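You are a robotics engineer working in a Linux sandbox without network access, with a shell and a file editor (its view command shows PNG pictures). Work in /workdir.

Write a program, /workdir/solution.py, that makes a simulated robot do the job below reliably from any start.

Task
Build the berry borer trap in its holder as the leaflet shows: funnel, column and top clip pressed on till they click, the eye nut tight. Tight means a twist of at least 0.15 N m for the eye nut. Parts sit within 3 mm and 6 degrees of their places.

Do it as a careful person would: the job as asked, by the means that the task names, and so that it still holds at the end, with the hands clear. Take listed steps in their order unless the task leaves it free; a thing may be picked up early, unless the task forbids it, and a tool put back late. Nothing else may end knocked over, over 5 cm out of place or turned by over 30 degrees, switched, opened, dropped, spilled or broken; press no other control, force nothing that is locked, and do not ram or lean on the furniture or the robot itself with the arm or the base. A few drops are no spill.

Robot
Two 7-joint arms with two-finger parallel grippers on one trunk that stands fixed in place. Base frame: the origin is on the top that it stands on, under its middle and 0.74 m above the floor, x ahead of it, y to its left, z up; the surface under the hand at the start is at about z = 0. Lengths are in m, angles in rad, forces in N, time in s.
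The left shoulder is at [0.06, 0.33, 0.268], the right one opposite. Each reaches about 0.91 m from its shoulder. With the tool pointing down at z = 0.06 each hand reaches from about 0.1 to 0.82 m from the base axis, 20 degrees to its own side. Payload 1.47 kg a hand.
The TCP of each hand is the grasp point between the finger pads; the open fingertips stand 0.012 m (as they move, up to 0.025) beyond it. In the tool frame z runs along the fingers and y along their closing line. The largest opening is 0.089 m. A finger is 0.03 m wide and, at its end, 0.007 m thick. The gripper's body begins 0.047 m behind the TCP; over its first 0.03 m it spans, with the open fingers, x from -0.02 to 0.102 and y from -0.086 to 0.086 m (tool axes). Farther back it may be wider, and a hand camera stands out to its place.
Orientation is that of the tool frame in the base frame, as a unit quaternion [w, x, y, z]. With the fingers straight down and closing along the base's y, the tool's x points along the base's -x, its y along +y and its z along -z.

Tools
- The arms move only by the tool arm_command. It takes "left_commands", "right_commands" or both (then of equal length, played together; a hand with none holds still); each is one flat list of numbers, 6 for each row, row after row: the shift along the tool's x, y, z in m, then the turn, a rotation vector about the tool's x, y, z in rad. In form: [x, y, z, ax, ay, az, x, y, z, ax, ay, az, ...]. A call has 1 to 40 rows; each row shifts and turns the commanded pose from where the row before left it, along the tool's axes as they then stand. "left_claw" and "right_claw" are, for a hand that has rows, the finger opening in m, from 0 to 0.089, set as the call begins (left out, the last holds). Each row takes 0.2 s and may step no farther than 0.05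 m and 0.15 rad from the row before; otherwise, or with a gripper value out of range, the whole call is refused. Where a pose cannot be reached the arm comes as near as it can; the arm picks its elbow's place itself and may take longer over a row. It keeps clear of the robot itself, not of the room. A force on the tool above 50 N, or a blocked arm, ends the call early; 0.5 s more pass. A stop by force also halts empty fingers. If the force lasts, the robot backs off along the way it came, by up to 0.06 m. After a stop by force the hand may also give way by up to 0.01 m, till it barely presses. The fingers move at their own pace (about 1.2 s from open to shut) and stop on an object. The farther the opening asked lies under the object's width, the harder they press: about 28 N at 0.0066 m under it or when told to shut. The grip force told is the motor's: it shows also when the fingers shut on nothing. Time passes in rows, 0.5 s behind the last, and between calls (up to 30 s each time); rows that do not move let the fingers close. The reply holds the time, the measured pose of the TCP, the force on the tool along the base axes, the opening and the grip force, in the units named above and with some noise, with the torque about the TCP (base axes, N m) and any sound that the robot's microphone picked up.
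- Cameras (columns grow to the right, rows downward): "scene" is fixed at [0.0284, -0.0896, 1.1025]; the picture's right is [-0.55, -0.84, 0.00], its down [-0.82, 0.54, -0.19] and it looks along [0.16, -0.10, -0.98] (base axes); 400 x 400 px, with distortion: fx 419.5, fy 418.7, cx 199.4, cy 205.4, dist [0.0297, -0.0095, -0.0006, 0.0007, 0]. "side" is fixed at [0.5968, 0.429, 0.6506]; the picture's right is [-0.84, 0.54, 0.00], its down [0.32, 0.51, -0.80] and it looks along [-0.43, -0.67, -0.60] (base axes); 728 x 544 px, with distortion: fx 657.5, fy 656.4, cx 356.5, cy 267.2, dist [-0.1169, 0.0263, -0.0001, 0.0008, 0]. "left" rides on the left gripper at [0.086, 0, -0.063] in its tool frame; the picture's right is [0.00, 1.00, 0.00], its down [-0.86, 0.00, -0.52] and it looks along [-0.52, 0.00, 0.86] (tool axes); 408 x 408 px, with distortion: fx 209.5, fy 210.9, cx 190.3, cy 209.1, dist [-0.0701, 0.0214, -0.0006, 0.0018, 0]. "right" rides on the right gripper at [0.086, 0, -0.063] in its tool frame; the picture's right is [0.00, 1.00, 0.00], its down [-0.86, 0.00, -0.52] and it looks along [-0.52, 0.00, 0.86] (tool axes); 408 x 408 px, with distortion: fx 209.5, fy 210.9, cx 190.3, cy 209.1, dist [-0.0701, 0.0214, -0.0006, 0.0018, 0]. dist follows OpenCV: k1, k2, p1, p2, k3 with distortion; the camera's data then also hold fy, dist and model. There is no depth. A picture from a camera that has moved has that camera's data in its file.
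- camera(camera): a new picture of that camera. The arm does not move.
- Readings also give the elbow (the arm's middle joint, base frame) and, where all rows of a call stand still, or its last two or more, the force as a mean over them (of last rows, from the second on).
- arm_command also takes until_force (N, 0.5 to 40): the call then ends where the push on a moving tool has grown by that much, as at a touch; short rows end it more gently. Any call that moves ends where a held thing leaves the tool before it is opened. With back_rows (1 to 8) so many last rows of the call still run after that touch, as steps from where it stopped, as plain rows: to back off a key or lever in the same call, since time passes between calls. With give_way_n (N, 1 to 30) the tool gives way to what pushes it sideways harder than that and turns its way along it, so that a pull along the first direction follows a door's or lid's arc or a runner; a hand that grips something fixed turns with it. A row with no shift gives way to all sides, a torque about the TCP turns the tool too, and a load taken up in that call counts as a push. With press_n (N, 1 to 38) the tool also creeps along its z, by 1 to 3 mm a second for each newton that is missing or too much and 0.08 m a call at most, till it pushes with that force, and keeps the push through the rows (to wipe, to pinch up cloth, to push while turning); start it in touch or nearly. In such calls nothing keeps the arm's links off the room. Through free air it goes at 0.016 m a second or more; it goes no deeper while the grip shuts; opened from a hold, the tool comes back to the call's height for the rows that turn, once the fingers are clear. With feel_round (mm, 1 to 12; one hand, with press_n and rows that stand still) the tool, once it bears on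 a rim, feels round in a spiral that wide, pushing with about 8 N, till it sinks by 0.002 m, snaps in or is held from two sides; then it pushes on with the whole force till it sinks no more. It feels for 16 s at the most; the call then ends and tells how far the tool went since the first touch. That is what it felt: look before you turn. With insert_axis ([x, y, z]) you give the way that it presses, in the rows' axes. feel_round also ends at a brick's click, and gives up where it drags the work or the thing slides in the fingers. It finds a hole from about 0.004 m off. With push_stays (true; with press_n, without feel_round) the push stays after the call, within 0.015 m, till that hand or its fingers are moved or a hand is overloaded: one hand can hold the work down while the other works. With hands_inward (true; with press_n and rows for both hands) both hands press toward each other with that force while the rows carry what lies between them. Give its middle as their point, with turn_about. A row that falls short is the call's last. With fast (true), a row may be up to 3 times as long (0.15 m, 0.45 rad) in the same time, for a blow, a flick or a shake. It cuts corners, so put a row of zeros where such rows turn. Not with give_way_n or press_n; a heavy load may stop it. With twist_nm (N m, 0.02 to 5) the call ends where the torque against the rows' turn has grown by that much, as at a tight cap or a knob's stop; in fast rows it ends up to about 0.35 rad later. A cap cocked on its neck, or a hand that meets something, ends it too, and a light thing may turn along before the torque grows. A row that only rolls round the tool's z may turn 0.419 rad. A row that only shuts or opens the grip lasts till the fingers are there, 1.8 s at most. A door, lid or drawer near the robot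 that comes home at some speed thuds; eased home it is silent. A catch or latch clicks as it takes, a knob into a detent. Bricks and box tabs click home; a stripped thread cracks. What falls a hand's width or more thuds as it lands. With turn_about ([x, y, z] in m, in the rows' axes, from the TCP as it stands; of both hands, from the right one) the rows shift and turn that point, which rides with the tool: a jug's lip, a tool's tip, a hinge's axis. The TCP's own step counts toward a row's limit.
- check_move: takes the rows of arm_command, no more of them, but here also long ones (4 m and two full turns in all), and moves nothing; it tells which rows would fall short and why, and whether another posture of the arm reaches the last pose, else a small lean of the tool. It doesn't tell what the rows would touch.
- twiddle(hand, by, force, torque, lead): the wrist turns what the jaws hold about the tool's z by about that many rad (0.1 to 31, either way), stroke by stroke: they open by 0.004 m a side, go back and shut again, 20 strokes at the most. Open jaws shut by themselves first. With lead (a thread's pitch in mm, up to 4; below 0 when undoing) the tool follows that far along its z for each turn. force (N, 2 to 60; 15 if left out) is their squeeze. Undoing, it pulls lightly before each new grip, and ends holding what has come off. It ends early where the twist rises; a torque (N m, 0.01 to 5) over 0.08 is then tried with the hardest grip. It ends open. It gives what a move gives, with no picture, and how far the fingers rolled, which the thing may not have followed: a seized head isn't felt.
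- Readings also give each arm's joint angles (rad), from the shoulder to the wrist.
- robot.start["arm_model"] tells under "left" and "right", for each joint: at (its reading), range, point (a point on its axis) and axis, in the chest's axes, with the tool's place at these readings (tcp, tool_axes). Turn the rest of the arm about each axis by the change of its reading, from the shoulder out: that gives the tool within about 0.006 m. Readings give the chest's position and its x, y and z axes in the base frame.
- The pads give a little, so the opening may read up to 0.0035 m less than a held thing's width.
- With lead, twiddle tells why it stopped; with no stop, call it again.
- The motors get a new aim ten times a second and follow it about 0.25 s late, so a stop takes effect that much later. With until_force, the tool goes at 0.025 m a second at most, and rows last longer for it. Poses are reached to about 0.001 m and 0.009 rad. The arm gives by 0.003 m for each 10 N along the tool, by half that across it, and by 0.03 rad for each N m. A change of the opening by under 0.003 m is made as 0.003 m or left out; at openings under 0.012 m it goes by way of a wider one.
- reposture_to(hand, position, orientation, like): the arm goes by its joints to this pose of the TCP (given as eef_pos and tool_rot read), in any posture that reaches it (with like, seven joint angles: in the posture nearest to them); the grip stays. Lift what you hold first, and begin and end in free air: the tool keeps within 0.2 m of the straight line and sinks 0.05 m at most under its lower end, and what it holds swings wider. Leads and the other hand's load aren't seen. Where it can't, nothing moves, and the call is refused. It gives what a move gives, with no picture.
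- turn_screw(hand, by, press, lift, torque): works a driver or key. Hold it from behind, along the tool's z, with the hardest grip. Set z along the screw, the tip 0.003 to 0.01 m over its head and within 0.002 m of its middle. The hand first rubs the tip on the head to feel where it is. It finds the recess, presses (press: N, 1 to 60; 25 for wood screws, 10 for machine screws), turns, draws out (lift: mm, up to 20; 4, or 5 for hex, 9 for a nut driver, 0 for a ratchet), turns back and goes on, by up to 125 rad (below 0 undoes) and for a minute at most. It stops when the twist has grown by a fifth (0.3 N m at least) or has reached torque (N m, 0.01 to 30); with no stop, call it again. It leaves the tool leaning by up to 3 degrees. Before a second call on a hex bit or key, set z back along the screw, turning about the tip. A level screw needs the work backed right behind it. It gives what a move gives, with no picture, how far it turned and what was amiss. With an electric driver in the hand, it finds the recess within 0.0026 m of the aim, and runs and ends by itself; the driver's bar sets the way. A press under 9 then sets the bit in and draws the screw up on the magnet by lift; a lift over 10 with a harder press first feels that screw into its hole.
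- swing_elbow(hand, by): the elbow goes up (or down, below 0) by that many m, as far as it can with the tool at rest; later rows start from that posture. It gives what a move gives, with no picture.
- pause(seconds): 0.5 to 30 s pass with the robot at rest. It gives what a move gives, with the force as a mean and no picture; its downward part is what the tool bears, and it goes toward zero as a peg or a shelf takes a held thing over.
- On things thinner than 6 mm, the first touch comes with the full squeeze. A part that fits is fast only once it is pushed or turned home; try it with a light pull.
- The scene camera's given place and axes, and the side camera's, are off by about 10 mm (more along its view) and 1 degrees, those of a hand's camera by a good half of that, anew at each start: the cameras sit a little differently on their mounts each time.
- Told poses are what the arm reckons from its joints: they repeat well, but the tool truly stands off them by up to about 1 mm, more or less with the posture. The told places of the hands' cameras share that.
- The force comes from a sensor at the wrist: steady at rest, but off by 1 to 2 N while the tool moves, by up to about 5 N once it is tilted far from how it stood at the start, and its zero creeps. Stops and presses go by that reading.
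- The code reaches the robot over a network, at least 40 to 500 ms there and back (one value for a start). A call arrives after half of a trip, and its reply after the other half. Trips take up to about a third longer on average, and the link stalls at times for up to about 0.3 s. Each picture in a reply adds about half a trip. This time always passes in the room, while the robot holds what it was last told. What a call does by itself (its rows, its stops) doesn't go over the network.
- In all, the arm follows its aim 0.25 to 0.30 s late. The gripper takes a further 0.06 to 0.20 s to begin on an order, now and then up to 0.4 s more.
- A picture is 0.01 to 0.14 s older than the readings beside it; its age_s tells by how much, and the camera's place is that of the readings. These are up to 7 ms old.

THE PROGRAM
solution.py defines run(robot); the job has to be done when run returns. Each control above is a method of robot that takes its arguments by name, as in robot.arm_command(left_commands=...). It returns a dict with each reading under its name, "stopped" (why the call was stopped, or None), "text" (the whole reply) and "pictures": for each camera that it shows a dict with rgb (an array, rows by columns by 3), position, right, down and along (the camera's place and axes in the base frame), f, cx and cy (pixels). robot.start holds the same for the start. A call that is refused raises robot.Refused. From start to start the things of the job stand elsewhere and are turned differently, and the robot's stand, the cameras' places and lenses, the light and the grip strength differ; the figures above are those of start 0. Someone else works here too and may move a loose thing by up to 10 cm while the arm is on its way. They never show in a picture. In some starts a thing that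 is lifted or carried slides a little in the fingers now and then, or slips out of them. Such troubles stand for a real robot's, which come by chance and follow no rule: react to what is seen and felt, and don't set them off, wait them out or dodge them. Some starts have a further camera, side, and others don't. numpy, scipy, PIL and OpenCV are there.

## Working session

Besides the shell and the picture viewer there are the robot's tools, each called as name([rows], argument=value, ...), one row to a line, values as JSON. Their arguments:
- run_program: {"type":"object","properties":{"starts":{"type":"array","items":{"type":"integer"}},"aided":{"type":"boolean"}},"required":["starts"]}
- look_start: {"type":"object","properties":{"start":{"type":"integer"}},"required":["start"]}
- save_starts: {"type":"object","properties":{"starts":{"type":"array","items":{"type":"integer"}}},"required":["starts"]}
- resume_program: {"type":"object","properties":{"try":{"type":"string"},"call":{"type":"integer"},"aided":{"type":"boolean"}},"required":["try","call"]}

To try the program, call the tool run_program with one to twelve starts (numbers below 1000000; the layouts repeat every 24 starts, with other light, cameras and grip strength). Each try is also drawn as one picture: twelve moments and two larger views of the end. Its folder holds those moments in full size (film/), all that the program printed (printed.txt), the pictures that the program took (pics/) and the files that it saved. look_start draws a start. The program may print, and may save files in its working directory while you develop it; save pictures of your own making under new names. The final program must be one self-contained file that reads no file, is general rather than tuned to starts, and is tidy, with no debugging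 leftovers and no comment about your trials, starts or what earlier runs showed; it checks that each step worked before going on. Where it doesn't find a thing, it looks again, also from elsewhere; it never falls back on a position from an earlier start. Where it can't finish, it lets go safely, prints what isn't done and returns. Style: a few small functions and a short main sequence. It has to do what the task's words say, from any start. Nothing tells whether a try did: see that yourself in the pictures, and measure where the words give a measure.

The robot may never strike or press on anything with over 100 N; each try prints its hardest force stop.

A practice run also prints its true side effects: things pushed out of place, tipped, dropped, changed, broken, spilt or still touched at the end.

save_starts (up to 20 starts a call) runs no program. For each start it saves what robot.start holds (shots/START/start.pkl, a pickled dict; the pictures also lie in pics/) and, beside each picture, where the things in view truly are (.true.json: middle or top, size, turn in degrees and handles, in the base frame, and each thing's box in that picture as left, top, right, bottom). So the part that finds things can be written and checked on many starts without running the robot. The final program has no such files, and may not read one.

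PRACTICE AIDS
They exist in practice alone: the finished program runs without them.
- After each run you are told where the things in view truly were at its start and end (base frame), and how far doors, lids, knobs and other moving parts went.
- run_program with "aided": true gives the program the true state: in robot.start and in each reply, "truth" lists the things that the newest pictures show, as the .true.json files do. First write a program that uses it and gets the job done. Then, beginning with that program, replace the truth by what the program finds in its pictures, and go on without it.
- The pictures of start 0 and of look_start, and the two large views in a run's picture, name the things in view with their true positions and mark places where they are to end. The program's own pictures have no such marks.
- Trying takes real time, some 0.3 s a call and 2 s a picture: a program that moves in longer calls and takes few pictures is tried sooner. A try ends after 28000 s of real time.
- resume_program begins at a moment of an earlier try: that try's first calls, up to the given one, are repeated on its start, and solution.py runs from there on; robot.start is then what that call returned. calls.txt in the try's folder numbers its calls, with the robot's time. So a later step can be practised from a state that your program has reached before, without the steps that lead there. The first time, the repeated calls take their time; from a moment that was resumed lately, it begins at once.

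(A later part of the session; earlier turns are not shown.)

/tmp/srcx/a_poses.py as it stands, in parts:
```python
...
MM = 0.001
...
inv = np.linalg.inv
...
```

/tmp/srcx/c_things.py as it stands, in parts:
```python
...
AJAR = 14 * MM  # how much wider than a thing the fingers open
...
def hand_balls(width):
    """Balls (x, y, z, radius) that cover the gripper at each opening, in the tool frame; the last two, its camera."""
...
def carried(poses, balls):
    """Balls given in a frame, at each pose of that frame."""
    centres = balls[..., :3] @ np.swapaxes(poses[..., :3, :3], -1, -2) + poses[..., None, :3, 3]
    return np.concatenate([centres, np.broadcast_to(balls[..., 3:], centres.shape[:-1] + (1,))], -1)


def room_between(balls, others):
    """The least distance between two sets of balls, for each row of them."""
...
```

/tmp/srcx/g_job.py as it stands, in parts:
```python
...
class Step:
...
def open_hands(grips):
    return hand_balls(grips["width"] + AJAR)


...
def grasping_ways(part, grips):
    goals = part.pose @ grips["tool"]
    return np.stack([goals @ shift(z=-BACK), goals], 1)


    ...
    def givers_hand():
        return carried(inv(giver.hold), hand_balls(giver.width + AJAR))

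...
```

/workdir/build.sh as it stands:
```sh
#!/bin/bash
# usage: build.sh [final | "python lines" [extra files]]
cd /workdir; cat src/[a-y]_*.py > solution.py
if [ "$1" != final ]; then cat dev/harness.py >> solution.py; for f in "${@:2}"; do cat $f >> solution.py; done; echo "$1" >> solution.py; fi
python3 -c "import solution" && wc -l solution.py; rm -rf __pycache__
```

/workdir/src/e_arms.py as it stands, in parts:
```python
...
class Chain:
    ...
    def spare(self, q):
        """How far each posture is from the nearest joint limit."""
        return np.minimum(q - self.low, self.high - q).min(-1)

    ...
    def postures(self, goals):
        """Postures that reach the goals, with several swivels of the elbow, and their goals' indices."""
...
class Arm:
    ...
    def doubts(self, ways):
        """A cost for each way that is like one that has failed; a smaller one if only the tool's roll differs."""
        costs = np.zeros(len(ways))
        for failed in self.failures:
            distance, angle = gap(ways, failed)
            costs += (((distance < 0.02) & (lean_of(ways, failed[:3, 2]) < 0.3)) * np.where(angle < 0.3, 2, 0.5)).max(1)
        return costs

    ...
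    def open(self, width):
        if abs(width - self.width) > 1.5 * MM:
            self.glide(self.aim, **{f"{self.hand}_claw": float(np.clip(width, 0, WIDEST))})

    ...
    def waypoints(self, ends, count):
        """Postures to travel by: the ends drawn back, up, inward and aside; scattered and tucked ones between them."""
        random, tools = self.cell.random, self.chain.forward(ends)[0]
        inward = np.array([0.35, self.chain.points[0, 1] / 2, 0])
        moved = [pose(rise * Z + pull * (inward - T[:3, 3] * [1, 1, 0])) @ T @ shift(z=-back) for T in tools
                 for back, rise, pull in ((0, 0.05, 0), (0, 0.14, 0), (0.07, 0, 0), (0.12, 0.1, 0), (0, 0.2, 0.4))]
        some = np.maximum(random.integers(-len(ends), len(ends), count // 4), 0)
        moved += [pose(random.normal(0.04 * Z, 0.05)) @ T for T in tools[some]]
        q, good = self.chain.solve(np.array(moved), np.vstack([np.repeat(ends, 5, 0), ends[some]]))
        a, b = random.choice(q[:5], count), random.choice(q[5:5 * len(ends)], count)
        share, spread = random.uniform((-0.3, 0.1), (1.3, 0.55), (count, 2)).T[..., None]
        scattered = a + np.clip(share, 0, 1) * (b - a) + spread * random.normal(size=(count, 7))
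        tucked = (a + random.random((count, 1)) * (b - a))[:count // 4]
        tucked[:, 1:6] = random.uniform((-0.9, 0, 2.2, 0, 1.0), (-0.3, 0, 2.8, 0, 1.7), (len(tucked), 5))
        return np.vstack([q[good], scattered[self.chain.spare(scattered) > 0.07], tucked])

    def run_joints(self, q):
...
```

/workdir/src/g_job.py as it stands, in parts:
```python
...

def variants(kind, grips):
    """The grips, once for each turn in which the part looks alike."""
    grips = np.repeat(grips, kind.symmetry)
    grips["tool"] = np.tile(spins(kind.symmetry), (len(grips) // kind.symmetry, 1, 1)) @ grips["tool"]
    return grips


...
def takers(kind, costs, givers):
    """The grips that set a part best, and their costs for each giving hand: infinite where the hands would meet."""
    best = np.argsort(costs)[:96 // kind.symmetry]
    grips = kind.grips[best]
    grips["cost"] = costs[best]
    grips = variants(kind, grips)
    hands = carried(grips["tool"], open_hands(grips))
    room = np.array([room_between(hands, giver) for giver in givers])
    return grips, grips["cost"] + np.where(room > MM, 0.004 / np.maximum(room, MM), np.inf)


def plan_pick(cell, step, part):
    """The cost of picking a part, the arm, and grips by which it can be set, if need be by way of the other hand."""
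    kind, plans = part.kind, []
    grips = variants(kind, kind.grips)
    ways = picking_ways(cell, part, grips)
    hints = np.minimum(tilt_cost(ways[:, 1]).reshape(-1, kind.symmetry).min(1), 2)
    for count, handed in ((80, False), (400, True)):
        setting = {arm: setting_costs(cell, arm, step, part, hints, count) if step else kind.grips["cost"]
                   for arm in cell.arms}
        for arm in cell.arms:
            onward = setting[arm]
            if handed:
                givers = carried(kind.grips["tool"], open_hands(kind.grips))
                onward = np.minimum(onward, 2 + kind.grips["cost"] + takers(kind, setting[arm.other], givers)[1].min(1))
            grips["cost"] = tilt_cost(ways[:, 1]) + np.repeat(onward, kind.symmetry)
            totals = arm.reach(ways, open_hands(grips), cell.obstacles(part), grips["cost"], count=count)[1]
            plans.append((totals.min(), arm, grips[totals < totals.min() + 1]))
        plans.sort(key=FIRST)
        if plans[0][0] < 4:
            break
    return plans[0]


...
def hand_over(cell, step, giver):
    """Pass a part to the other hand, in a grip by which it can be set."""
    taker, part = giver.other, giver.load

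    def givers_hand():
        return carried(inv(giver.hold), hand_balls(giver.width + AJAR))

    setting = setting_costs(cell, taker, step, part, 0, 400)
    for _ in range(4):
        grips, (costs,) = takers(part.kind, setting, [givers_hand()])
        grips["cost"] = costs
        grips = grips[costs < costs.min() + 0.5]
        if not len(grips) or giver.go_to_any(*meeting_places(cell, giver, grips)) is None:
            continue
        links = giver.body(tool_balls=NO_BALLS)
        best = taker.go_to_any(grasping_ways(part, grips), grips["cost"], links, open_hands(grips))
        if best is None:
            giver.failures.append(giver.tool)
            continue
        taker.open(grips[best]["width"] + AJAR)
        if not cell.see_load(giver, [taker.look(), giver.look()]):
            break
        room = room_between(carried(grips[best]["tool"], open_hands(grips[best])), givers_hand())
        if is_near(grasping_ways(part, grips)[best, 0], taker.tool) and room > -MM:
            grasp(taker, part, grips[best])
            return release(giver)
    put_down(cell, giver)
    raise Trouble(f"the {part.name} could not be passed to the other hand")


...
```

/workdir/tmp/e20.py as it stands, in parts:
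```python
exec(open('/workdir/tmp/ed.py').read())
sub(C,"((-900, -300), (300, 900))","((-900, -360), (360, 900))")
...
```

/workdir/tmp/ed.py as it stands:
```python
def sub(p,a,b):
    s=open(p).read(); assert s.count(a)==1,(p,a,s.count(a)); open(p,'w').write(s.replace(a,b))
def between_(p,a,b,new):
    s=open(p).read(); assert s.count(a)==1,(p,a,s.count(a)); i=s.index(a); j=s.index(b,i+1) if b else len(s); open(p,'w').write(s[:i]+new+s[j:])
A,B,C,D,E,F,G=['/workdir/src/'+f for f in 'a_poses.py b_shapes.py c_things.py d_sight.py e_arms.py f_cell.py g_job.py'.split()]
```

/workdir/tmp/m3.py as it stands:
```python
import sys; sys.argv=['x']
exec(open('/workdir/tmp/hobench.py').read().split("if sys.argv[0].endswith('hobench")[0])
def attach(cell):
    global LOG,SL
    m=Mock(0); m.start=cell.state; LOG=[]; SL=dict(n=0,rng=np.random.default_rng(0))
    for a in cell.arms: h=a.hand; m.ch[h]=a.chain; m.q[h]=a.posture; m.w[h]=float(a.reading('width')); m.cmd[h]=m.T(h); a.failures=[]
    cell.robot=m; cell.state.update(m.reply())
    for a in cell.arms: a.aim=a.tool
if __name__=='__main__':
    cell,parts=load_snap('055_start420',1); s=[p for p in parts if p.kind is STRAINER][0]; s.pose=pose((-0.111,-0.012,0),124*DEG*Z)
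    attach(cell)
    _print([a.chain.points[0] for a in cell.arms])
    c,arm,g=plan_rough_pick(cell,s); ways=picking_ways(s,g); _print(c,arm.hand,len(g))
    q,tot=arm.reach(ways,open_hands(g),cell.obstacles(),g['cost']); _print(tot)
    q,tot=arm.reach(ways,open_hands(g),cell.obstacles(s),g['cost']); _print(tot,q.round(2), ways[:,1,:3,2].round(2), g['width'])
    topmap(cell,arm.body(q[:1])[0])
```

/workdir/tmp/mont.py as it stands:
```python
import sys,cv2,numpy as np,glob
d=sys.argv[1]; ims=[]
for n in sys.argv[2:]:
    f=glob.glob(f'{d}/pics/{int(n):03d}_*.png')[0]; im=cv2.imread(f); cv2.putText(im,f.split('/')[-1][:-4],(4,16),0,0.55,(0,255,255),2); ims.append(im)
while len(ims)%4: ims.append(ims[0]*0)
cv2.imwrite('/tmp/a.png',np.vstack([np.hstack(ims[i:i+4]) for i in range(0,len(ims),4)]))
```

```bash
cd /workdir; export OMP_NUM_THREADS=1 OPENBLAS_NUM_THREADS=1; cat > tmp/e.py <<'EOF'
exec(open('/workdir/tmp/ed.py').read())
sub(E,'''        return np.vstack([q[good], scattered[self.chain.spare(scattered) > 0.07], tucked])
''','''        postures = np.vstack([q[good], scattered, tucked])
        return postures[self.chain.spare(postures) > 0.07]
''')
sub(G,'''def variants(kind, grips):
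''','''def meeting_hands(tools, widths):
    """Balls that cover open hands as they meet at a part, with a wider berth for their cameras."""
    balls = hand_balls(widths + AJAR)
    balls[..., -2:, 3] += 8 * MM
    return carried(tools, balls)


def variants(kind, grips):
''')
sub(G,'''    hands = carried(grips["tool"], open_hands(grips))
''','''    hands = meeting_hands(grips["tool"], grips["width"])
''')
sub(G,'''givers = carried(kind.grips["tool"], open_hands(kind.grips))''','''givers = meeting_hands(kind.grips["tool"], kind.grips["width"])''')
sub(G,'''        return carried(inv(giver.hold), hand_balls(giver.width + AJAR))
''','''        return meeting_hands(inv(giver.hold), giver.width)
''')
sub(G,'''        grips["cost"] = costs
        grips = grips[costs < costs.min() + 0.5]
''','''        grips["cost"] = costs + taker.doubts(grasping_ways(part, grips))
        grips = grips[grips["cost"] < grips["cost"].min() + 0.5]
''')
sub(G,'''room_between(carried(grips[best]["tool"], open_hands(grips[best])), givers_hand())''','''room_between(meeting_hands(grips[best]["tool"], grips[best]["width"]), givers_hand())''')
EOF
python3 tmp/e.py; awk 'length>120{print FILENAME": "FNR}' src/*.py; (timeout 400 python3 tmp/fuzz.py "range(260,266)" > /tmp/f1.txt 2>&1 &) ; timeout 400 python3 tmp/fuzz.py "range(266,272)"; sleep 5; cat /tmp/f1.txt
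```

```text
ok 266 L2 [ 0.35 -0.28] 23s ref 4 0: R slipx2 1: R 2: R 3: R L 4: R 5: R 6: R 7: R 8: R 9: R 10: R 11: R L
ok 267 L3 [ 0.33 -0.19] 22s ref 0 L down 0: L slipx3 1: L 2: R 3: R 4: R 5: R 6: R 7: R 8: R 9: R 10: R 11: L R
ok 268 L4 [ 0.39 -0.21] 26s ref 1 0: R 1: R 2: R 3: R 4: R 5: R 6: R 7: R 8: R 9: L 10: R 11: R L
ok 269 L5 [ 0.33 -0.28] 17s ref 0 0: R slip 1: R 2: R 3: R 4: R 5: R 6: R 7: R 8: R 9: R 10: R 11: R L
ok 270 L6 [ 0.25 -0.09] 22s ref 0 0: L slip 1: L slip 2: L 3: L 4: R 5: L 6: L 7: R 8: L 9: L 10: R 11: L R
ok 271 L7 [ 0.29 -0.06] 21s ref 0 0: R slipx3 1: L 2: L 3: R 4: L 5: L 6: L 7: L 8: L 9: R 10: R 11: L R
ok 260 L20 [ 0.27 -0.23] 19s ref 2 0: L 1: R 2: L 3: R 4: R 5: R 6: R 7: R 8: R 9: R 10: R 11: L R
ok 261 L21 [0.45 0.01] 21s ref 0 0: L slip 1: R 2: R 3: L 4: R 5: R 6: R 7: R 8: R 9: R 10: R 11: L R
ok 262 L22 [ 0.3  -0.12] 23s ref 0 L down 0: L slipx2 1: L 2: L 3: R 4: R 5: R 6: R 7: R 8: R 9: R 10: R 11: L R
ok 263 L23 [ 0.29 -0.13] 25s ref 12 0: R slipx3 1: L 2: L 3: R 4: R 5: R 6: R 7: L 8: R 9: R 10: R 11: L R
ok 264 L0 [ 0.28 -0.17] 27s ref 6 L down 0: L 1: L 2: R 3: L R 4: R 5: R 6: R 7: R 8: R 9: R 10: R 11: L R
```

```bash
cd /workdir; export OMP_NUM_THREADS=1 OPENBLAS_NUM_THREADS=1; (timeout 420 python3 tmp/mvbench.py "range(0,100)" > /tmp/f1.txt 2>&1 &) ; timeout 420 python3 tmp/hobench.py "range(0,90)" 2>&1 | cut -c1-260; sleep 3; echo; cut -c1-260 /tmp/f1.txt
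```

```text
4 vane 90 7s R L slip down [could not be passed to other hand] L R
5 vane 90 10s R down [was moved into open] R L slip slip down [could not be passed to other hand] R L
13 column 90 9s [offers no grip] R L slip
25 vane 90 6s R slip down [could not be passed to other hand] R L
85 vane 90 6s L slip down [could not be passed to other hand] R L

sampled [485]
```

```bash
cd /workdir; export OMP_NUM_THREADS=1 OPENBLAS_NUM_THREADS=1; SRC=/workdir/old/src_068 timeout 200 python3 tmp/hobench.py "[4,5,13,25,85]" 2>&1 | cut -c1-260; cp -r src old/src_069; ./build.sh final; head -40 solution.py; grep -n "open(\|print(\|savez\|imwrite\|pickle" solution.py | grep -v "arm.open\|taker.open\|other.open"
```

```text
4 vane 90 8s R L slip down [could not be passed to other hand] L R
5 vane 90 11s R down [was moved into open] R L slip slip down [could not be passed to other hand] R L
13 column 90 10s [offers no grip] R L slip
85 vane 90 6s L slip down [could not be passed to other hand] R L
1871 solution.py
"""Build the berry borer trap in its holder.

Every thing is a small solid model whose edges are fitted to the pictures of the hand cameras.
One hand sets a part while the other watches from the side, so the part is aligned to its seat
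as both are seen; a part that lies the wrong way round is passed from hand to hand.
"""
import copy
import itertools
from contextlib import suppress
from dataclasses import dataclass
from functools import cached_property
from operator import itemgetter

import cv2
import numpy as np
from scipy import ndimage
from scipy.sparse.csgraph import dijkstra
from scipy.spatial.distance import cdist
from scipy.spatial.transform import Rotation

PI = np.pi
MM = 0.001
DEG = PI / 180
X, Y, Z = np.eye(3)
FIRST = itemgetter(0)


class Trouble(Exception):
    """A step did not go as planned."""


# ---------------------------------------------------------------- poses (4 x 4 matrices, or stacks of them)

def unit(v):
    return v / np.linalg.norm(v, axis=-1, keepdims=True)


def pose(position=(0, 0, 0), turn=(0, 0, 0)):
    """The pose at a position, turned by a rotation vector or a rotation matrix."""
    T = np.eye(4)
996:    def open(self, width):
1834:            print(trouble)
1856:            print(trouble)
1869:        print(f"Stopped: {trouble}. Not done: {', '.join(left)}.")
```

run_program(starts=[435,436,437,438,439,440,441,442,443,444,445,446])

```text
start 435: the program ran to its end; ended at 928 s after 478 calls; force stops 0; side effects: none; picture: runs/069_start435/film.png
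truly, at the start (base frame, m): catch jar middle [0.135, 0.021, 0.031], turned -76.0 degrees; lift strainer middle [0.46, 0.141, 0.039], turned -175.0 degrees; trap vane middle [0.326, -0.395, 0.04], turned -85.0 degrees; trap vane middle [0.362, -0.392, 0.04], turned -85.0 degrees; trap vane middle [0.398, -0.389, 0.04], turned -85.0 degrees; trap vane middle [0.434, -0.386, 0.04], turned -85.0 degrees; lure vial middle [0.434, -0.115, 0.026], turned 143.0 degrees; rain roof middle [0.359, -0.606, 0.016], turned 24.0 degrees; trap funnel middle [0.29, 0.083, 0.038], turned 123.0 degrees; slotted column middle [0.281, -0.335, 0.018], turned -177.0 degrees; top clip middle [0.19, -0.444, 0.029], turned -45.0 degrees; eye nut middle [0.42, -0.047, 0.008], turned -158.0 degrees; leaflet middle [0.605, -0.26, 0.133], turned -89.0 degrees
truly, at the end (base frame, m): catch jar middle [0.32, -0.18, 0.039], turned -87.0 degrees; lift strainer middle [0.32, -0.179, 0.051], turned -176.0 degrees; trap vane middle [0.357, -0.179, 0.146], turned 3.0 degrees; trap vane middle [0.322, -0.217, 0.146], turned -87.0 degrees; trap vane middle [0.283, -0.182, 0.146], turned 3.0 degrees; trap vane middle [0.318, -0.143, 0.146], turned -87.0 degrees; lure vial middle [0.32, -0.18, 0.184], turned 141.0 degrees; rain roof middle [0.32, -0.181, 0.219], turned 87.0 degrees; trap funnel middle [0.32, -0.18, 0.098], turned 93.0 degrees; slotted column middle [0.32, -0.18, 0.153], turned 93.0 degrees; top clip middle [0.32, -0.18, 0.214], turned 3.0 degrees; eye nut middle [0.32, -0.18, 0.253], turned 72.0 degrees
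the right hand got no hold of the lift strainer
the lift strainer is not where it was
the column was moved into the open

start 436: the program ran to its end; ended at 1050 s after 500 calls; force stops 0; side effects: none; picture: runs/069_start436/film.png
truly, at the start (base frame, m): catch jar middle [0.043, -0.112, 0.031], turned 77.0 degrees; lift strainer middle [0.382, -0.114, 0.039], turned 133.0 degrees; trap vane middle [0.484, -0.356, 0.04], turned -42.0 degrees; trap vane middle [0.509, -0.33, 0.04], turned -42.0 degrees; trap vane middle [0.533, -0.303, 0.04], turned -42.0 degrees; trap vane middle [0.557, -0.277, 0.04], turned -42.0 degrees; lure vial middle [0.313, -0.43, 0.026], turned 10.0 degrees; rain roof middle [0.6, -0.469, 0.016], turned -7.0 degrees; trap funnel middle [0.17, 0.036, 0.038], turned 44.0 degrees; slotted column middle [0.225, -0.112, 0.018], turned 92.0 degrees; top clip middle [0.253, -0.393, 0.029], turned 75.0 degrees; eye nut middle [0.135, 0.201, 0.008], turned 21.0 degrees; leaflet middle [0.472, 0.084, 0.133], turned -38.0 degrees
truly, at the end (base frame, m): catch jar middle [0.333, -0.203, 0.039], turned 136.0 degrees; lift strainer middle [0.333, -0.204, 0.051], turned 137.0 degrees; trap vane middle [0.308, -0.23, 0.146], turned 46.0 degrees; trap vane middle [0.361, -0.229, 0.146], turned -44.0 degrees; trap vane middle [0.359, -0.176, 0.146], turned 47.0 degrees; trap vane middle [0.306, -0.178, 0.146], turned -44.0 degrees; lure vial middle [0.334, -0.203, 0.184], turned 52.0 degrees; rain roof middle [0.333, -0.203, 0.219], turned 27.0 degrees; trap funnel middle [0.333, -0.203, 0.098], turned 46.0 degrees; slotted column middle [0.333, -0.203, 0.153], turned -44.0 degrees; top clip middle [0.333,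 -0.203, 0.214], turned -44.0 degrees; eye nut middle [0.333, -0.203, 0.253], turned 170.0 degrees
the lift strainer is not where it was
there is no way to put the lift strainer down
the rain roof is not where it was

start 437: the program ran to its end; ended at 761 s after 405 calls; force stops 0; side effects: none; picture: runs/069_start437/film.png
truly, at the start (base frame, m): catch jar middle [0.19, -0.197, 0.031], turned -80.0 degrees; lift strainer middle [0.048, -0.189, 0.039], turned -82.0 degrees; trap vane middle [0.288, -0.468, 0.04], turned -90.0 degrees; trap vane middle [0.324, -0.468, 0.04], turned -90.0 degrees; trap vane middle [0.36, -0.468, 0.04], turned -90.0 degrees; trap vane middle [0.396, -0.468, 0.04], turned -90.0 degrees; lure vial middle [0.106, -0.489, 0.026], turned 74.0 degrees; rain roof middle [0.361, -0.666, 0.016], turned 164.0 degrees; trap funnel middle [0.271, 0.038, 0.038], turned -84.0 degrees; slotted column middle [0.479, -0.356, 0.018], turned 87.0 degrees; top clip middle [0.296, -0.131, 0.029], turned -178.0 degrees; eye nut middle [0.401, 0.154, 0.008], turned -86.0 degrees; leaflet middle [0.612, -0.237, 0.133], turned -86.0 degrees
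truly, at the end (base frame, m): catch jar middle [0.298, -0.253, 0.039], turned -2.0 degrees; lift strainer middle [0.299, -0.253, 0.051], turned -91.0 degrees; trap vane middle [0.297, -0.29, 0.146], turned -91.0 degrees; trap vane middle [0.261, -0.252, 0.146], turned -1.0 degrees; trap vane middle [0.299, -0.216, 0.146], turned -91.0 degrees; trap vane middle [0.335, -0.254, 0.146], turned -2.0 degrees; lure vial middle [0.298, -0.254, 0.184], turned 177.0 degrees; rain roof middle [0.299, -0.253, 0.219], turned -157.0 degrees; trap funnel middle [0.298, -0.253, 0.098], turned -92.0 degrees; slotted column middle [0.298, -0.253, 0.153], turned 88.0 degrees; top clip middle [0.298, -0.253, 0.214], turned -2.0 degrees; eye nut middle [0.298, -0.253, 0.253], turned 95.0 degrees

start 438: the program ran to its end; ended at 895 s after 411 calls; force stops 0; side effects: none; picture: runs/069_start438/film.png
truly, at the start (base frame, m): catch jar middle [0.183, -0.251, 0.031], turned 171.0 degrees; lift strainer middle [0.349, 0.252, 0.039], turned -137.0 degrees; trap vane middle [0.245, -0.379, 0.04], turned -91.0 degrees; trap vane middle [0.281, -0.379, 0.04], turned -91.0 degrees; trap vane middle [0.317, -0.38, 0.04], turned -91.0 degrees; trap vane middle [0.353, -0.381, 0.04], turned -91.0 degrees; lure vial middle [0.171, -0.194, 0.026], turned -71.0 degrees; rain roof middle [0.203, -0.543, 0.016], turned 175.0 degrees; trap funnel middle [0.201, 0.076, 0.038], turned -128.0 degrees; slotted column middle [0.386, -0.199, 0.018], turned 156.0 degrees; top clip middle [0.103, -0.1, 0.029], turned -48.0 degrees; eye nut middle [0.432, 0.069, 0.008], turned 37.0 degrees; leaflet middle [0.601, -0.125, 0.133], turned -101.0 degrees
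truly, at the end (base frame, m): catch jar middle [0.26, -0.164, 0.039], turned -93.0 degrees; trap vane middle [0.298, -0.165, 0.146], turned -2.0 degrees; trap vane middle [0.259, -0.201, 0.146], turned -93.0 degrees; trap vane middle [0.223, -0.162, 0.146], turned -3.0 degrees; trap vane middle [0.261, -0.127, 0.146], turned -92.0 degrees; lure vial middle [0.259, -0.164, 0.184], turned -56.0 degrees; rain roof middle [0.261, -0.163, 0.219], turned 179.0 degrees; trap funnel middle [0.26, -0.164, 0.098], turned 177.0 degrees; slotted column middle [0.26, -0.164, 0.153], turned 177.0 degrees; top clip middle [0.26, -0.164, 0.214], turned -3.0 degrees; eye nut middle [0.26, -0.164, 0.253], turned 106.0 degrees

start 439: the program ran to its end; ended at 928 s after 433 calls; force stops 0; side effects: none; picture: runs/069_start439/film.png
truly, at the start (base frame, m): catch jar middle [0.124, -0.118, 0.031], turned 156.0 degrees; lift strainer middle [0.397, -0.086, 0.039], turned 30.0 degrees; trap vane middle [0.309, -0.225, 0.04], turned -85.0 degrees; trap vane middle [0.345, -0.222, 0.04], turned -85.0 degrees; trap vane middle [0.381, -0.219, 0.04], turned -85.0 degrees; trap vane middle [0.417, -0.216, 0.04], turned -85.0 degrees; lure vial middle [0.169, -0.053, 0.026], turned 99.0 degrees; rain roof middle [0.3, -0.366, 0.016], turned 55.0 degrees; trap funnel middle [0.269, 0.106, 0.038], turned 118.0 degrees; slotted column middle [0.404, 0.191, 0.018], turned 68.0 degrees; top clip middle [0.158, -0.223, 0.029], turned 47.0 degrees; eye nut middle [0.086, 0.067, 0.008], turned -86.0 degrees; leaflet middle [0.616, -0.065, 0.133], turned -79.0 degrees
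truly, at the end (base frame, m): catch jar middle [0.302, -0.01, 0.039], turned -177.0 degrees; lift strainer middle [0.302, -0.009, 0.051], turned 3.0 degrees; trap vane middle [0.339, -0.008, 0.146], turned 3.0 degrees; trap vane middle [0.3, 0.027, 0.146], turned -86.0 degrees; trap vane middle [0.265, -0.012, 0.146], turned 3.0 degrees; trap vane middle [0.304, -0.047, 0.146], turned -87.0 degrees; lure vial middle [0.302, -0.01, 0.184], turned 117.0 degrees; rain roof middle [0.303, -0.01, 0.219], turned 117.0 degrees; trap funnel middle [0.302, -0.01, 0.098], turned 93.0 degrees; slotted column middle [0.302, -0.01, 0.153], turned 94.0 degrees; top clip middle [0.302, -0.01, 0.214], turned -86.0 degrees; eye nut middle [0.302, -0.01, 0.253], turned 50.0 degrees
the right hand got no hold of the rain roof
the rain roof is not where it was

start 440: the program ran to its end; ended at 1033 s after 471 calls; force stops 0; side effects: none; picture: runs/069_start440/film.png
truly, at the start (base frame, m): catch jar middle [0.159, -0.126, 0.031], turned -108.0 degrees; lift strainer middle [-0.006, 0.178, 0.039], turned 160.0 degrees; trap vane middle [0.434, -0.274, 0.04], turned -39.0 degrees; trap vane middle [0.456, -0.246, 0.04], turned -39.0 degrees; trap vane middle [0.479, -0.218, 0.04], turned -39.0 degrees; trap vane middle [0.502, -0.19, 0.04], turned -39.0 degrees; lure vial middle [0.097, -0.067, 0.026], turned 56.0 degrees; rain roof middle [0.609, -0.349, 0.016], turned -151.0 degrees; trap funnel middle [0.124, 0.095, 0.038], turned -72.0 degrees; slotted column middle [0.228, -0.409, 0.018], turned 76.0 degrees; top clip middle [0.354, -0.215, 0.029], turned 73.0 degrees; eye nut middle [-0.008, -0.216, 0.008], turned 96.0 degrees; leaflet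 middle [0.55, 0.035, 0.133], turned -37.0 degrees
truly, at the end (base frame, m): catch jar middle [0.274, -0.13, 0.039], turned -131.0 degrees; lift strainer middle [0.274, -0.13, 0.051], turned 138.0 degrees; trap vane middle [0.298, -0.102, 0.146], turned -130.0 degrees; trap vane middle [0.246, -0.106, 0.146], turned -41.0 degrees; trap vane middle [0.249, -0.158, 0.146], turned 49.0 degrees; trap vane middle [0.302, -0.154, 0.146], turned -41.0 degrees; lure vial middle [0.275, -0.13, 0.184], turned 21.0 degrees; rain roof middle [0.274, -0.13, 0.219], turned -101.0 degrees; trap funnel middle [0.274, -0.13, 0.098], turned -131.0 degrees; slotted column middle [0.274, -0.13, 0.153], turned 139.0 degrees; top clip middle [0.274, -0.13, 0.214], turned 139.0 degrees; eye nut middle [0.274, -0.13, 0.253], turned 99.0 degrees; leaflet middle [0.55, 0.035, 0.133], turned -37.0 degrees
the right hand got no hold of the rain roof
the rain roof is not where it was

start 441: the program ran to its end; ended at 817 s after 406 calls; force stops 0; side effects: none; picture: runs/069_start441/film.png
truly, at the start (base frame, m): catch jar middle [0.16, -0.209, 0.031], turned 161.0 degrees; lift strainer middle [0.324, 0.231, 0.039], turned 172.0 degrees; trap vane middle [0.272, -0.409, 0.04], turned -89.0 degrees; trap vane middle [0.308, -0.408, 0.04], turned -89.0 degrees; trap vane middle [0.344, -0.407, 0.04], turned -89.0 degrees; trap vane middle [0.38, -0.407, 0.04], turned -89.0 degrees; lure vial middle [0.427, -0.49, 0.026], turned -141.0 degrees; rain roof middle [0.384, -0.645, 0.016], turned -171.0 degrees; trap funnel middle [0.208, 0.04, 0.038], turned -82.0 degrees; slotted column middle [0.407, -0.282, 0.018], turned 77.0 degrees; top clip middle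 [0.339, -0.015, 0.029], turned -35.0 degrees; eye nut middle [0.153, -0.096, 0.008], turned -79.0 degrees; leaflet middle [0.606, -0.247, 0.133], turned -96.0 degrees
truly, at the end (base frame, m): catch jar middle [0.28, -0.194, 0.039], turned 180.0 degrees; lift strainer middle [0.28, -0.194, 0.051], turned 90.0 degrees; trap vane middle [0.28, -0.156, 0.146], turned 90.0 degrees; trap vane middle [0.317, -0.194, 0.146], turned -1.0 degrees; trap vane middle [0.279, -0.23, 0.146], turned -91.0 degrees; trap vane middle [0.242, -0.193, 0.146], turned 0.0 degrees; lure vial middle [0.279, -0.194, 0.184], turned -86.0 degrees; rain roof middle [0.28, -0.194, 0.219], turned -110.0 degrees; trap funnel middle [0.28, -0.194, 0.098], turned -90.0 degrees; slotted column middle [0.28, -0.194, 0.153], turned -90.0 degrees; top clip middle [0.28, -0.194, 0.214], turned -90.0 degrees; eye nut middle [0.28, -0.194, 0.253], turned 33.0 degrees

start 442: the program ran to its end; ended at 854 s after 470 calls; force stops 0; side effects: none; picture: runs/069_start442/film.png
truly, at the start (base frame, m): catch jar middle [0.227, -0.034, 0.031], turned 130.0 degrees; lift strainer middle [0.25, -0.311, 0.039], turned 85.0 degrees; trap vane middle [0.243, -0.395, 0.04], turned -89.0 degrees; trap vane middle [0.279, -0.394, 0.04], turned -89.0 degrees; trap vane middle [0.315, -0.393, 0.04], turned -89.0 degrees; trap vane middle [0.351, -0.392, 0.04], turned -89.0 degrees; lure vial middle [0.163, -0.575, 0.026], turned -48.0 degrees; rain roof middle [0.473, -0.501, 0.016], turned -82.0 degrees; trap funnel middle [0.243, 0.094, 0.038], turned 87.0 degrees; slotted column middle [0.371, -0.222, 0.018], turned -179.0 degrees; top clip middle [0.129, -0.076, 0.029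], turned 109.0 degrees; eye nut middle [0.028, 0.077, 0.008], turned 0.0 degrees; leaflet middle [0.544, -0.179, 0.133], turned -84.0 degrees; basket middle [0.22, -1.02, 0.018], turned -89.0 degrees
truly, at the end (base frame, m): catch jar middle [0.249, -0.179, 0.039], turned 90.0 degrees; lift strainer middle [0.25, -0.18, 0.051], turned 90.0 degrees; trap vane middle [0.212, -0.18, 0.146], turned 180.0 degrees; trap vane middle [0.249, -0.142, 0.146], turned -90.0 degrees; trap vane middle [0.286, -0.18, 0.146], turned 0.0 degrees; trap vane middle [0.249, -0.217, 0.146], turned -90.0 degrees; rain roof middle [0.249, -0.18, 0.219], turned -15.0 degrees; trap funnel middle [0.249, -0.179, 0.098], turned 90.0 degrees; slotted column middle [0.249, -0.179, 0.153], turned -180.0 degrees; top clip middle [0.249, -0.179, 0.214], turned 90.0 degrees; eye nut middle [0.249, -0.179, 0.253], turned 18.0 degrees
the vane is not where it was
the vane is not where it was

start 443: the program ran to its end; ended at 842 s after 409 calls; force stops 0; side effects: none; picture: runs/069_start443/film.png
truly, at the start (base frame, m): catch jar middle [0.442, -0.101, 0.031], turned -88.0 degrees; lift strainer middle [0.169, -0.273, 0.039], turned -102.0 degrees; trap vane middle [0.341, -0.378, 0.04], turned -84.0 degrees; trap vane middle [0.377, -0.374, 0.04], turned -84.0 degrees; trap vane middle [0.413, -0.37, 0.04], turned -84.0 degrees; trap vane middle [0.449, -0.366, 0.04], turned -84.0 degrees; lure vial middle [0.207, -0.209, 0.026], turned -48.0 degrees; rain roof middle [0.42, -0.542, 0.016], turned -112.0 degrees; trap funnel middle [0.325, 0.1, 0.038], turned -110.0 degrees; slotted column middle [0.465, -0.001, 0.018], turned 91.0 degrees; top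 clip middle [0.124, -0.121, 0.029], turned -113.0 degrees; eye nut middle [0.415, 0.283, 0.008], turned -11.0 degrees; leaflet middle [0.667, -0.193, 0.133], turned -72.0 degrees
truly, at the end (base frame, m): catch jar middle [0.329, -0.163, 0.039], turned -85.0 degrees; lift strainer middle [0.328, -0.163, 0.051], turned -85.0 degrees; trap vane middle [0.365, -0.16, 0.146], turned 4.0 degrees; trap vane middle [0.326, -0.126, 0.146], turned -85.0 degrees; trap vane middle [0.291, -0.166, 0.146], turned 4.0 degrees; trap vane middle [0.331, -0.2, 0.146], turned -86.0 degrees; lure vial middle [0.328, -0.162, 0.184], turned -42.0 degrees; rain roof middle [0.329, -0.164, 0.219], turned -137.0 degrees; trap funnel middle [0.329, -0.163, 0.098], turned -176.0 degrees; slotted column middle [0.329, -0.163, 0.153], turned 94.0 degrees; top clip middle [0.329, -0.163, 0.214], turned -86.0 degrees; eye nut middle [0.329, -0.163, 0.253], turned 53.0 degrees

start 444: the program ran to its end; ended at 944 s after 490 calls; force stops 0; side effects: none; picture: runs/069_start444/film.png
truly, at the start (base frame, m): catch jar middle [0.252, -0.399, 0.031], turned -25.0 degrees; lift strainer middle [-0.051, -0.082, 0.039], turned 120.0 degrees; trap vane middle [0.462, -0.382, 0.04], turned -44.0 degrees; trap vane middle [0.487, -0.356, 0.04], turned -44.0 degrees; trap vane middle [0.512, -0.33, 0.04], turned -44.0 degrees; trap vane middle [0.537, -0.305, 0.04], turned -44.0 degrees; lure vial middle [0.382, -0.322, 0.026], turned -44.0 degrees; rain roof middle [0.565, -0.603, 0.016], turned -39.0 degrees; trap funnel middle [0.225, -0.064, 0.038], turned 71.0 degrees; slotted column middle [0.371, -0.496, 0.018], turned 120.0 degrees; top clip middle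 [0.467, -0.196, 0.029], turned 134.0 degrees; eye nut middle [0.064, -0.123, 0.008], turned 102.0 degrees; leaflet middle [0.462, 0.057, 0.133], turned -41.0 degrees
truly, at the end (base frame, m): catch jar middle [0.316, -0.225, 0.039], turned -46.0 degrees; lift strainer middle [0.315, -0.225, 0.051], turned 44.0 degrees; trap vane middle [0.342, -0.199, 0.146], turned -136.0 degrees; trap vane middle [0.29, -0.198, 0.146], turned -46.0 degrees; trap vane middle [0.289, -0.25, 0.146], turned 44.0 degrees; trap vane middle [0.341, -0.252, 0.146], turned -46.0 degrees; lure vial middle [0.316, -0.223, 0.184], turned -14.0 degrees; rain roof middle [0.316, -0.224, 0.219], turned 6.0 degrees; trap funnel middle [0.316, -0.225, 0.098], turned 44.0 degrees; slotted column middle [0.316, -0.225, 0.153], turned -46.0 degrees; top clip middle [0.316, -0.225, 0.214], turned 134.0 degrees; eye nut middle [0.316, -0.225, 0.253], turned 106.0 degrees

start 445: the program ran to its end; ended at 958 s after 425 calls; force stops 0; side effects: none; picture: runs/069_start445/film.png
truly, at the start (base frame, m): catch jar middle [0.356, -0.125, 0.031], turned -83.0 degrees; lift strainer middle [0.377, 0.156, 0.039], turned -170.0 degrees; trap vane middle [0.238, -0.235, 0.04], turned -94.0 degrees; trap vane middle [0.274, -0.238, 0.04], turned -94.0 degrees; trap vane middle [0.31, -0.24, 0.04], turned -94.0 degrees; trap vane middle [0.346, -0.243, 0.04], turned -94.0 degrees; lure vial middle [0.371, -0.032, 0.026], turned -67.0 degrees; rain roof middle [0.357, -0.426, 0.016], turned 176.0 degrees; trap funnel middle [0.161, 0.107, 0.038], turned 62.0 degrees; slotted column middle [0.359, 0.048, 0.018], turned 108.0 degrees; top clip middle [0.059, -0.159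, 0.029], turned 135.0 degrees; eye nut middle [0.344, 0.254, 0.008], turned 133.0 degrees; leaflet middle [0.572, 0.09, 0.133], turned -85.0 degrees
truly, at the end (base frame, m): catch jar middle [0.264, -0.022, 0.039], turned -96.0 degrees; lift strainer middle [0.265, -0.022, 0.051], turned 175.0 degrees; trap vane middle [0.261, -0.058, 0.146], turned 85.0 degrees; trap vane middle [0.302, -0.025, 0.146], turned -5.0 degrees; trap vane middle [0.268, 0.015, 0.146], turned -95.0 degrees; trap vane middle [0.228, -0.019, 0.146], turned 175.0 degrees; lure vial middle [0.265, -0.022, 0.184], turned -77.0 degrees; rain roof middle [0.265, -0.022, 0.219], turned -126.0 degrees; trap funnel middle [0.264, -0.022, 0.098], turned 85.0 degrees; slotted column middle [0.264, -0.022, 0.153], turned -5.0 degrees; top clip middle [0.264, -0.022, 0.214], turned -4.0 degrees; eye nut middle [0.264, -0.022, 0.253], turned 57.0 degrees
the right hand got no hold of the lift strainer
the lift strainer is not where it was

start 446: the program ran to its end; ended at 841 s after 431 calls; force stops 0; side effects: none; picture: runs/069_start446/film.png
truly, at the start (base frame, m): catch jar middle [0.428, -0.114, 0.031], turned 58.0 degrees; lift strainer middle [0.197, 0.153, 0.039], turned -118.0 degrees; trap vane middle [0.273, -0.444, 0.04], turned -86.0 degrees; trap vane middle [0.308, -0.441, 0.04], turned -86.0 degrees; trap vane middle [0.344, -0.439, 0.04], turned -86.0 degrees; trap vane middle [0.38, -0.436, 0.04], turned -86.0 degrees; lure vial middle [0.087, -0.188, 0.026], turned -90.0 degrees; rain roof middle [0.535, -0.538, 0.016], turned -100.0 degrees; trap funnel middle [0.277, -0.083, 0.038], turned 171.0 degrees; slotted column middle [0.362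, -0.271, 0.018], turned -149.0 degrees; top clip middle [0.427, -0.357, 0.029], turned -66.0 degrees; eye nut middle [0.124, -0.054, 0.008], turned -86.0 degrees; leaflet middle [0.606, -0.188, 0.133], turned -89.0 degrees
truly, at the end (base frame, m): catch jar middle [0.268, -0.229, 0.039], turned 2.0 degrees; lift strainer middle [0.269, -0.228, 0.051], turned 3.0 degrees; trap vane middle [0.267, -0.192, 0.146], turned 92.0 degrees; trap vane middle [0.27, -0.266, 0.146], turned -88.0 degrees; trap vane middle [0.232, -0.23, 0.146], turned 2.0 degrees; lure vial middle [0.268, -0.229, 0.184], turned -142.0 degrees; rain roof middle [0.269, -0.229, 0.219], turned -54.0 degrees; trap funnel middle [0.268, -0.229, 0.098], turned 92.0 degrees; slotted column middle [0.268, -0.229, 0.153], turned 92.0 degrees; top clip middle [0.268, -0.229, 0.214], turned 2.0 degrees; eye nut middle [0.268, -0.229, 0.253], turned 76.0 degrees
```

View /workdir/runs/069_start446/film.png

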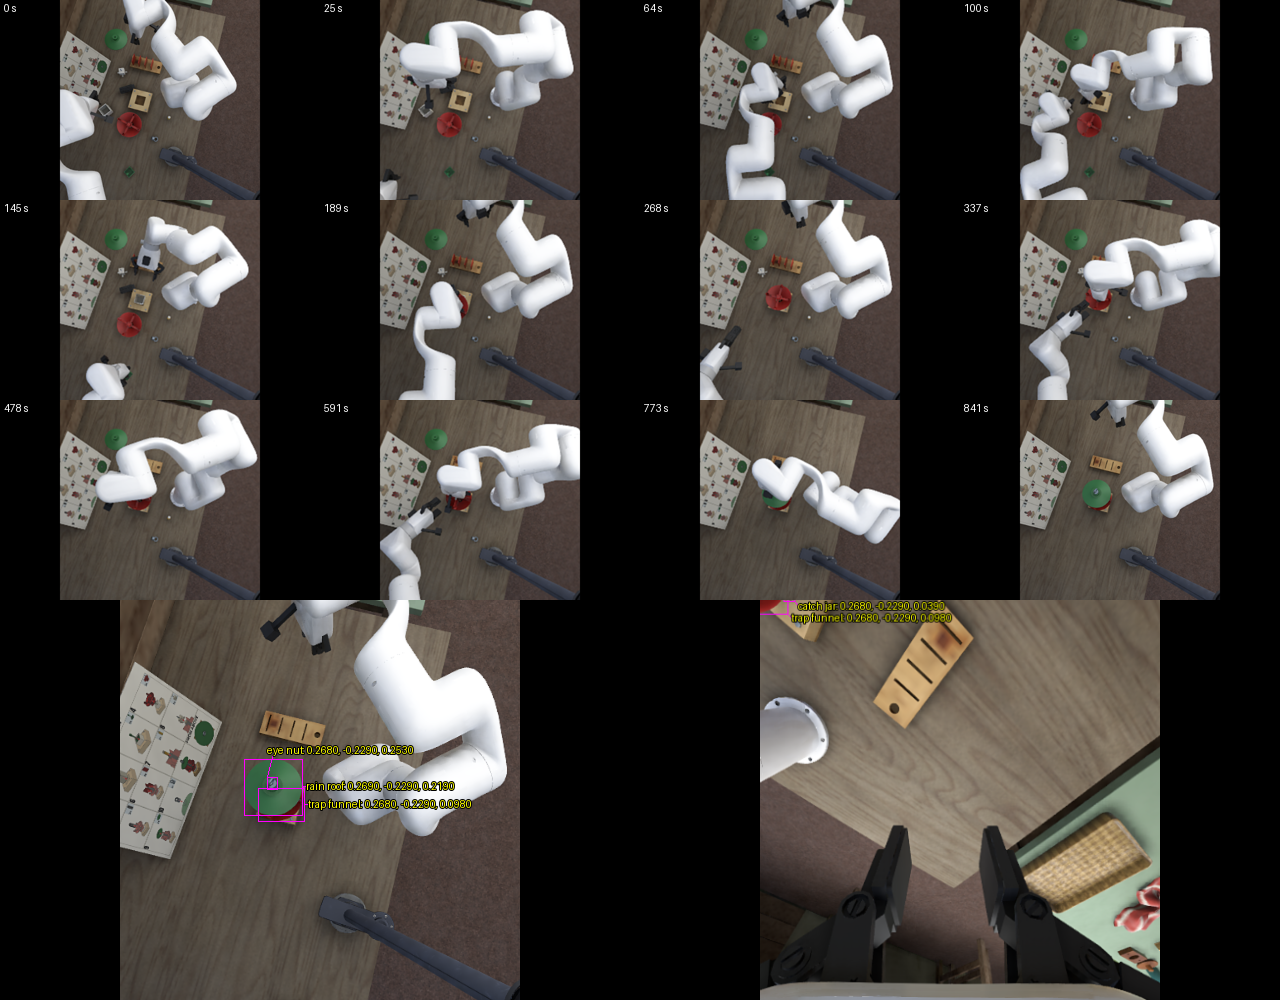

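View /workdir/runs/069_start442/film.png

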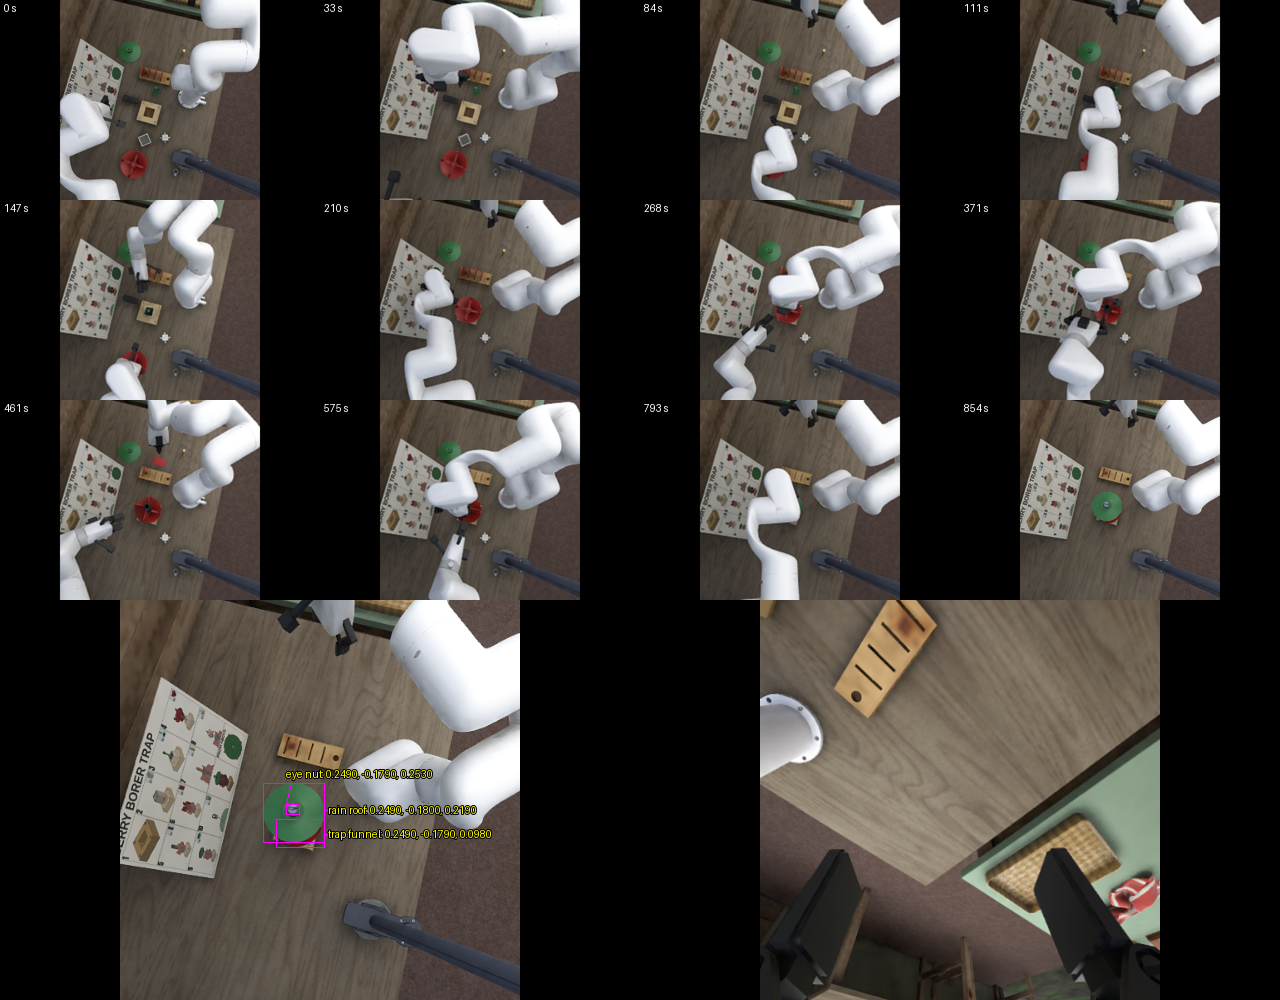

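```bash
cd /workdir; ls runs/069_start446 runs/069_start446/film; for s in 436 438 442 446; do echo $s; ls runs/069_start$s/pics/*.png | xargs -n1 basename | sed 's/.png//;s/_left/L/;s/_right/R/' | tr '\n' ' '; echo; done
```

```text
runs/069_start446:
calls.txt
film
film.png
pics
printed.txt
solution.py

runs/069_start446/film:
00_0s.png
01_25s.png
02_64s.png
03_100s.png
04_145s.png
05_189s.png
06_268s.png
07_337s.png
08_478s.png
09_591s.png
10_773s.png
11_841s.png
436
000L 000R 000_scene 000_side 005L 009R 011L 014R 017L 019R 022L 025R 029L 031L 037R 039R 048L 059R 060L 063R 067R 068L 074L 075R 079L 089L 092R 095R 097R 100R 102R 106R 122L 123R 144R 145L 147R 150R 151L 158L 159R 163L 173R 174L 176R 178R 179L 198R 214L 215R 218L 220L 221R 240R 250L 251R 254L 257L 258R 265L 266R 269R 283L 284R 286L 288L 289R 296L 297R 300R 314L 315R 317L 319L 320R 327L 328R 330R 343L 344R 346L 349L 350R 357L 358R 362R 370L 371R 373L 375L 376R 382L 383R 387R 400L 401R 403L 406L 407R 426R 434R 436R 438R 441R 443R 445R 448R 458L 459R 461L 464L 465R 470L 471R 474L 484R 485L 496L 497R 499L 502L 503R 552L 553R 
438
000L 000R 000_scene 000_side 005L 009R 011L 014R 017L 019R 022L 025R 029L 031L 035R 038R 042R 051L 052R 055L 059L 060R 066L 067R 071L 082R 083L 086R 088R 089L 097L 098R 102L 112R 113L 115R 118R 119L 138L 148R 149L 162L 163R 165L 167L 168R 185R 194L 195R 197L 200L 201R 208L 209R 212R 221L 222R 224L 226L 227R 234L 235R 238R 248L 249R 251L 253L 254R 261L 262R 265R 275L 276R 278L 280L 281R 288L 289R 294L 305R 306L 308R 310R 311L 317L 318R 322L 332R 333L 335R 337R 338L 354R 364L 365R 368L 371L 372R 377L 378R 381L 390R 391L 401L 402R 404L 407L 408R 459L 460R 
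442
000L 000R 000_scene 000_side 005L 008R 011L 013R 016L 018R 020L 023R 027L 029L 033R 036R 041L 052R 053L 055R 059R 060L 066L 067R 072L 080R 081L 084R 086R 087L 094L 095R 099L 112R 113L 115R 119R 120L 139L 149R 150L 162L 163R 165L 168L 169R 183R 191R 193R 195R 197R 200R 202R 205R 216L 217R 219L 221L 222R 229L 230R 234R 243L 244R 246L 250L 251R 258L 259R 261R 271L 272R 274L 276L 277R 284L 285R 288R 295R 297R 299R 302R 304R 306R 309R 319L 320R 331R 332L 335R 337R 338L 344L 345R 348R 359L 360R 362L 364L 365R 371L 372R 376L 387R 388L 391R 393R 394L 408R 419L 420R 422L 424L 425R 430L 431R 439R 447L 448R 460R 461L 463R 465R 466L 516L 517R 
446
000L 000R 000_scene 000_side 005L 009R 011L 014R 017L 019R 022L 025R 027R 030R 032R 035R 037R 039R 043L 046L 050R 053R 057L 070R 071L 073R 078R 079L 085L 086R 090L 098R 099L 102R 104R 105L 112L 113R 116L 127R 128L 130R 134R 135L 155R 165L 166R 178R 179L 181R 186R 187L 205R 215L 216R 218L 220L 221R 228L 229R 232R 242L 243R 245L 247L 248R 255L 256R 259R 269L 270R 272L 275L 276R 283L 284R 287R 298L 299R 301L 303L 304R 311L 312R 316R 326L 327R 329L 331L 332R 337L 338R 342R 352L 353R 355L 358L 359R 376R 385L 386R 388L 390L 391R 396L 397R 402L 410R 411L 422L 423R 425L 427L 428R 478L 479R 
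```

```bash
cd /workdir; python3 - <<'EOF'
import cv2,glob,numpy as np
L=[(446,326),(446,338),(446,397),(442,387),(442,394),(442,391),(438,97),(438,98)]
ims=[]
for s,n in L:
    f=glob.glob(f'runs/069_start{s}/pics/{n:03d}_*.png')[0]; im=cv2.imread(f); cv2.putText(im,f'{s} '+f.split('/')[-1][:-4],(4,16),0,0.55,(0,255,255),2); ims.append(im)
cv2.imwrite('/tmp/b.png',np.vstack([np.hstack(ims[:4]),np.hstack(ims[4:])]))
EOF
python3 tmp/mont.py runs/069_start436 79 89 100 106 122 123 144 145; sed -n 62,130p runs/069_start436/calls.txt | awk '{printf "%s:%s:%s ", $1,$2,substr($4,1,3)}'
```

```text
62:133.0:arm 63:136.2:arm 64:138.1:arm 65:139.7:arm 66:142.9:arm 67:146.4:arm 68:147.9:rep 69:148.2:cam 70:151.4:rep 71:153.5:rep 72:153.8:cam 73:156.1:rep 74:156.4:cam 75:163.2:rep 76:163.6:cam 77:166.8:rep 78:167.1:cam 79:169.3:rep 80:169.6:cam 81:178.0:arm 82:180.1:rep 83:180.4:cam 84:181.9:arm 85:185.2:arm 86:186.8:arm 87:188.5:arm 88:194.8:rep 89:199.8:rep 90:202.5:rep 91:204.5:rep 92:206.6:rep 93:208.6:rep 94:210.0:rep 95:211.7:arm 96:212.0:cam 97:212.4:cam 98:214.0:arm 99:217.2:arm 100:218.9:arm 101:220.3:arm 102:221.8:arm 103:225.1:rep 104:227.3:rep 105:232.1:rep 106:238.1:arm 107:243.6:rep 108:245.2:rep 109:247.2:rep 110:249.2:arm 111:251.8:rep 112:252.1:cam 113:252.6:cam 114:256.2:arm 115:256.5:cam 116:258.0:rep 117:262.9:rep 118:263.2:cam 119:263.6:cam 120:266.4:arm 121:275.3:arm 122:276.7:arm 123:278.2:arm 124:279.6:arm 125:279.9:cam 126:280.4:cam 127:282.5:arm 128:284.9:rep 129:285.2:cam 130:286.6:arm 
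```

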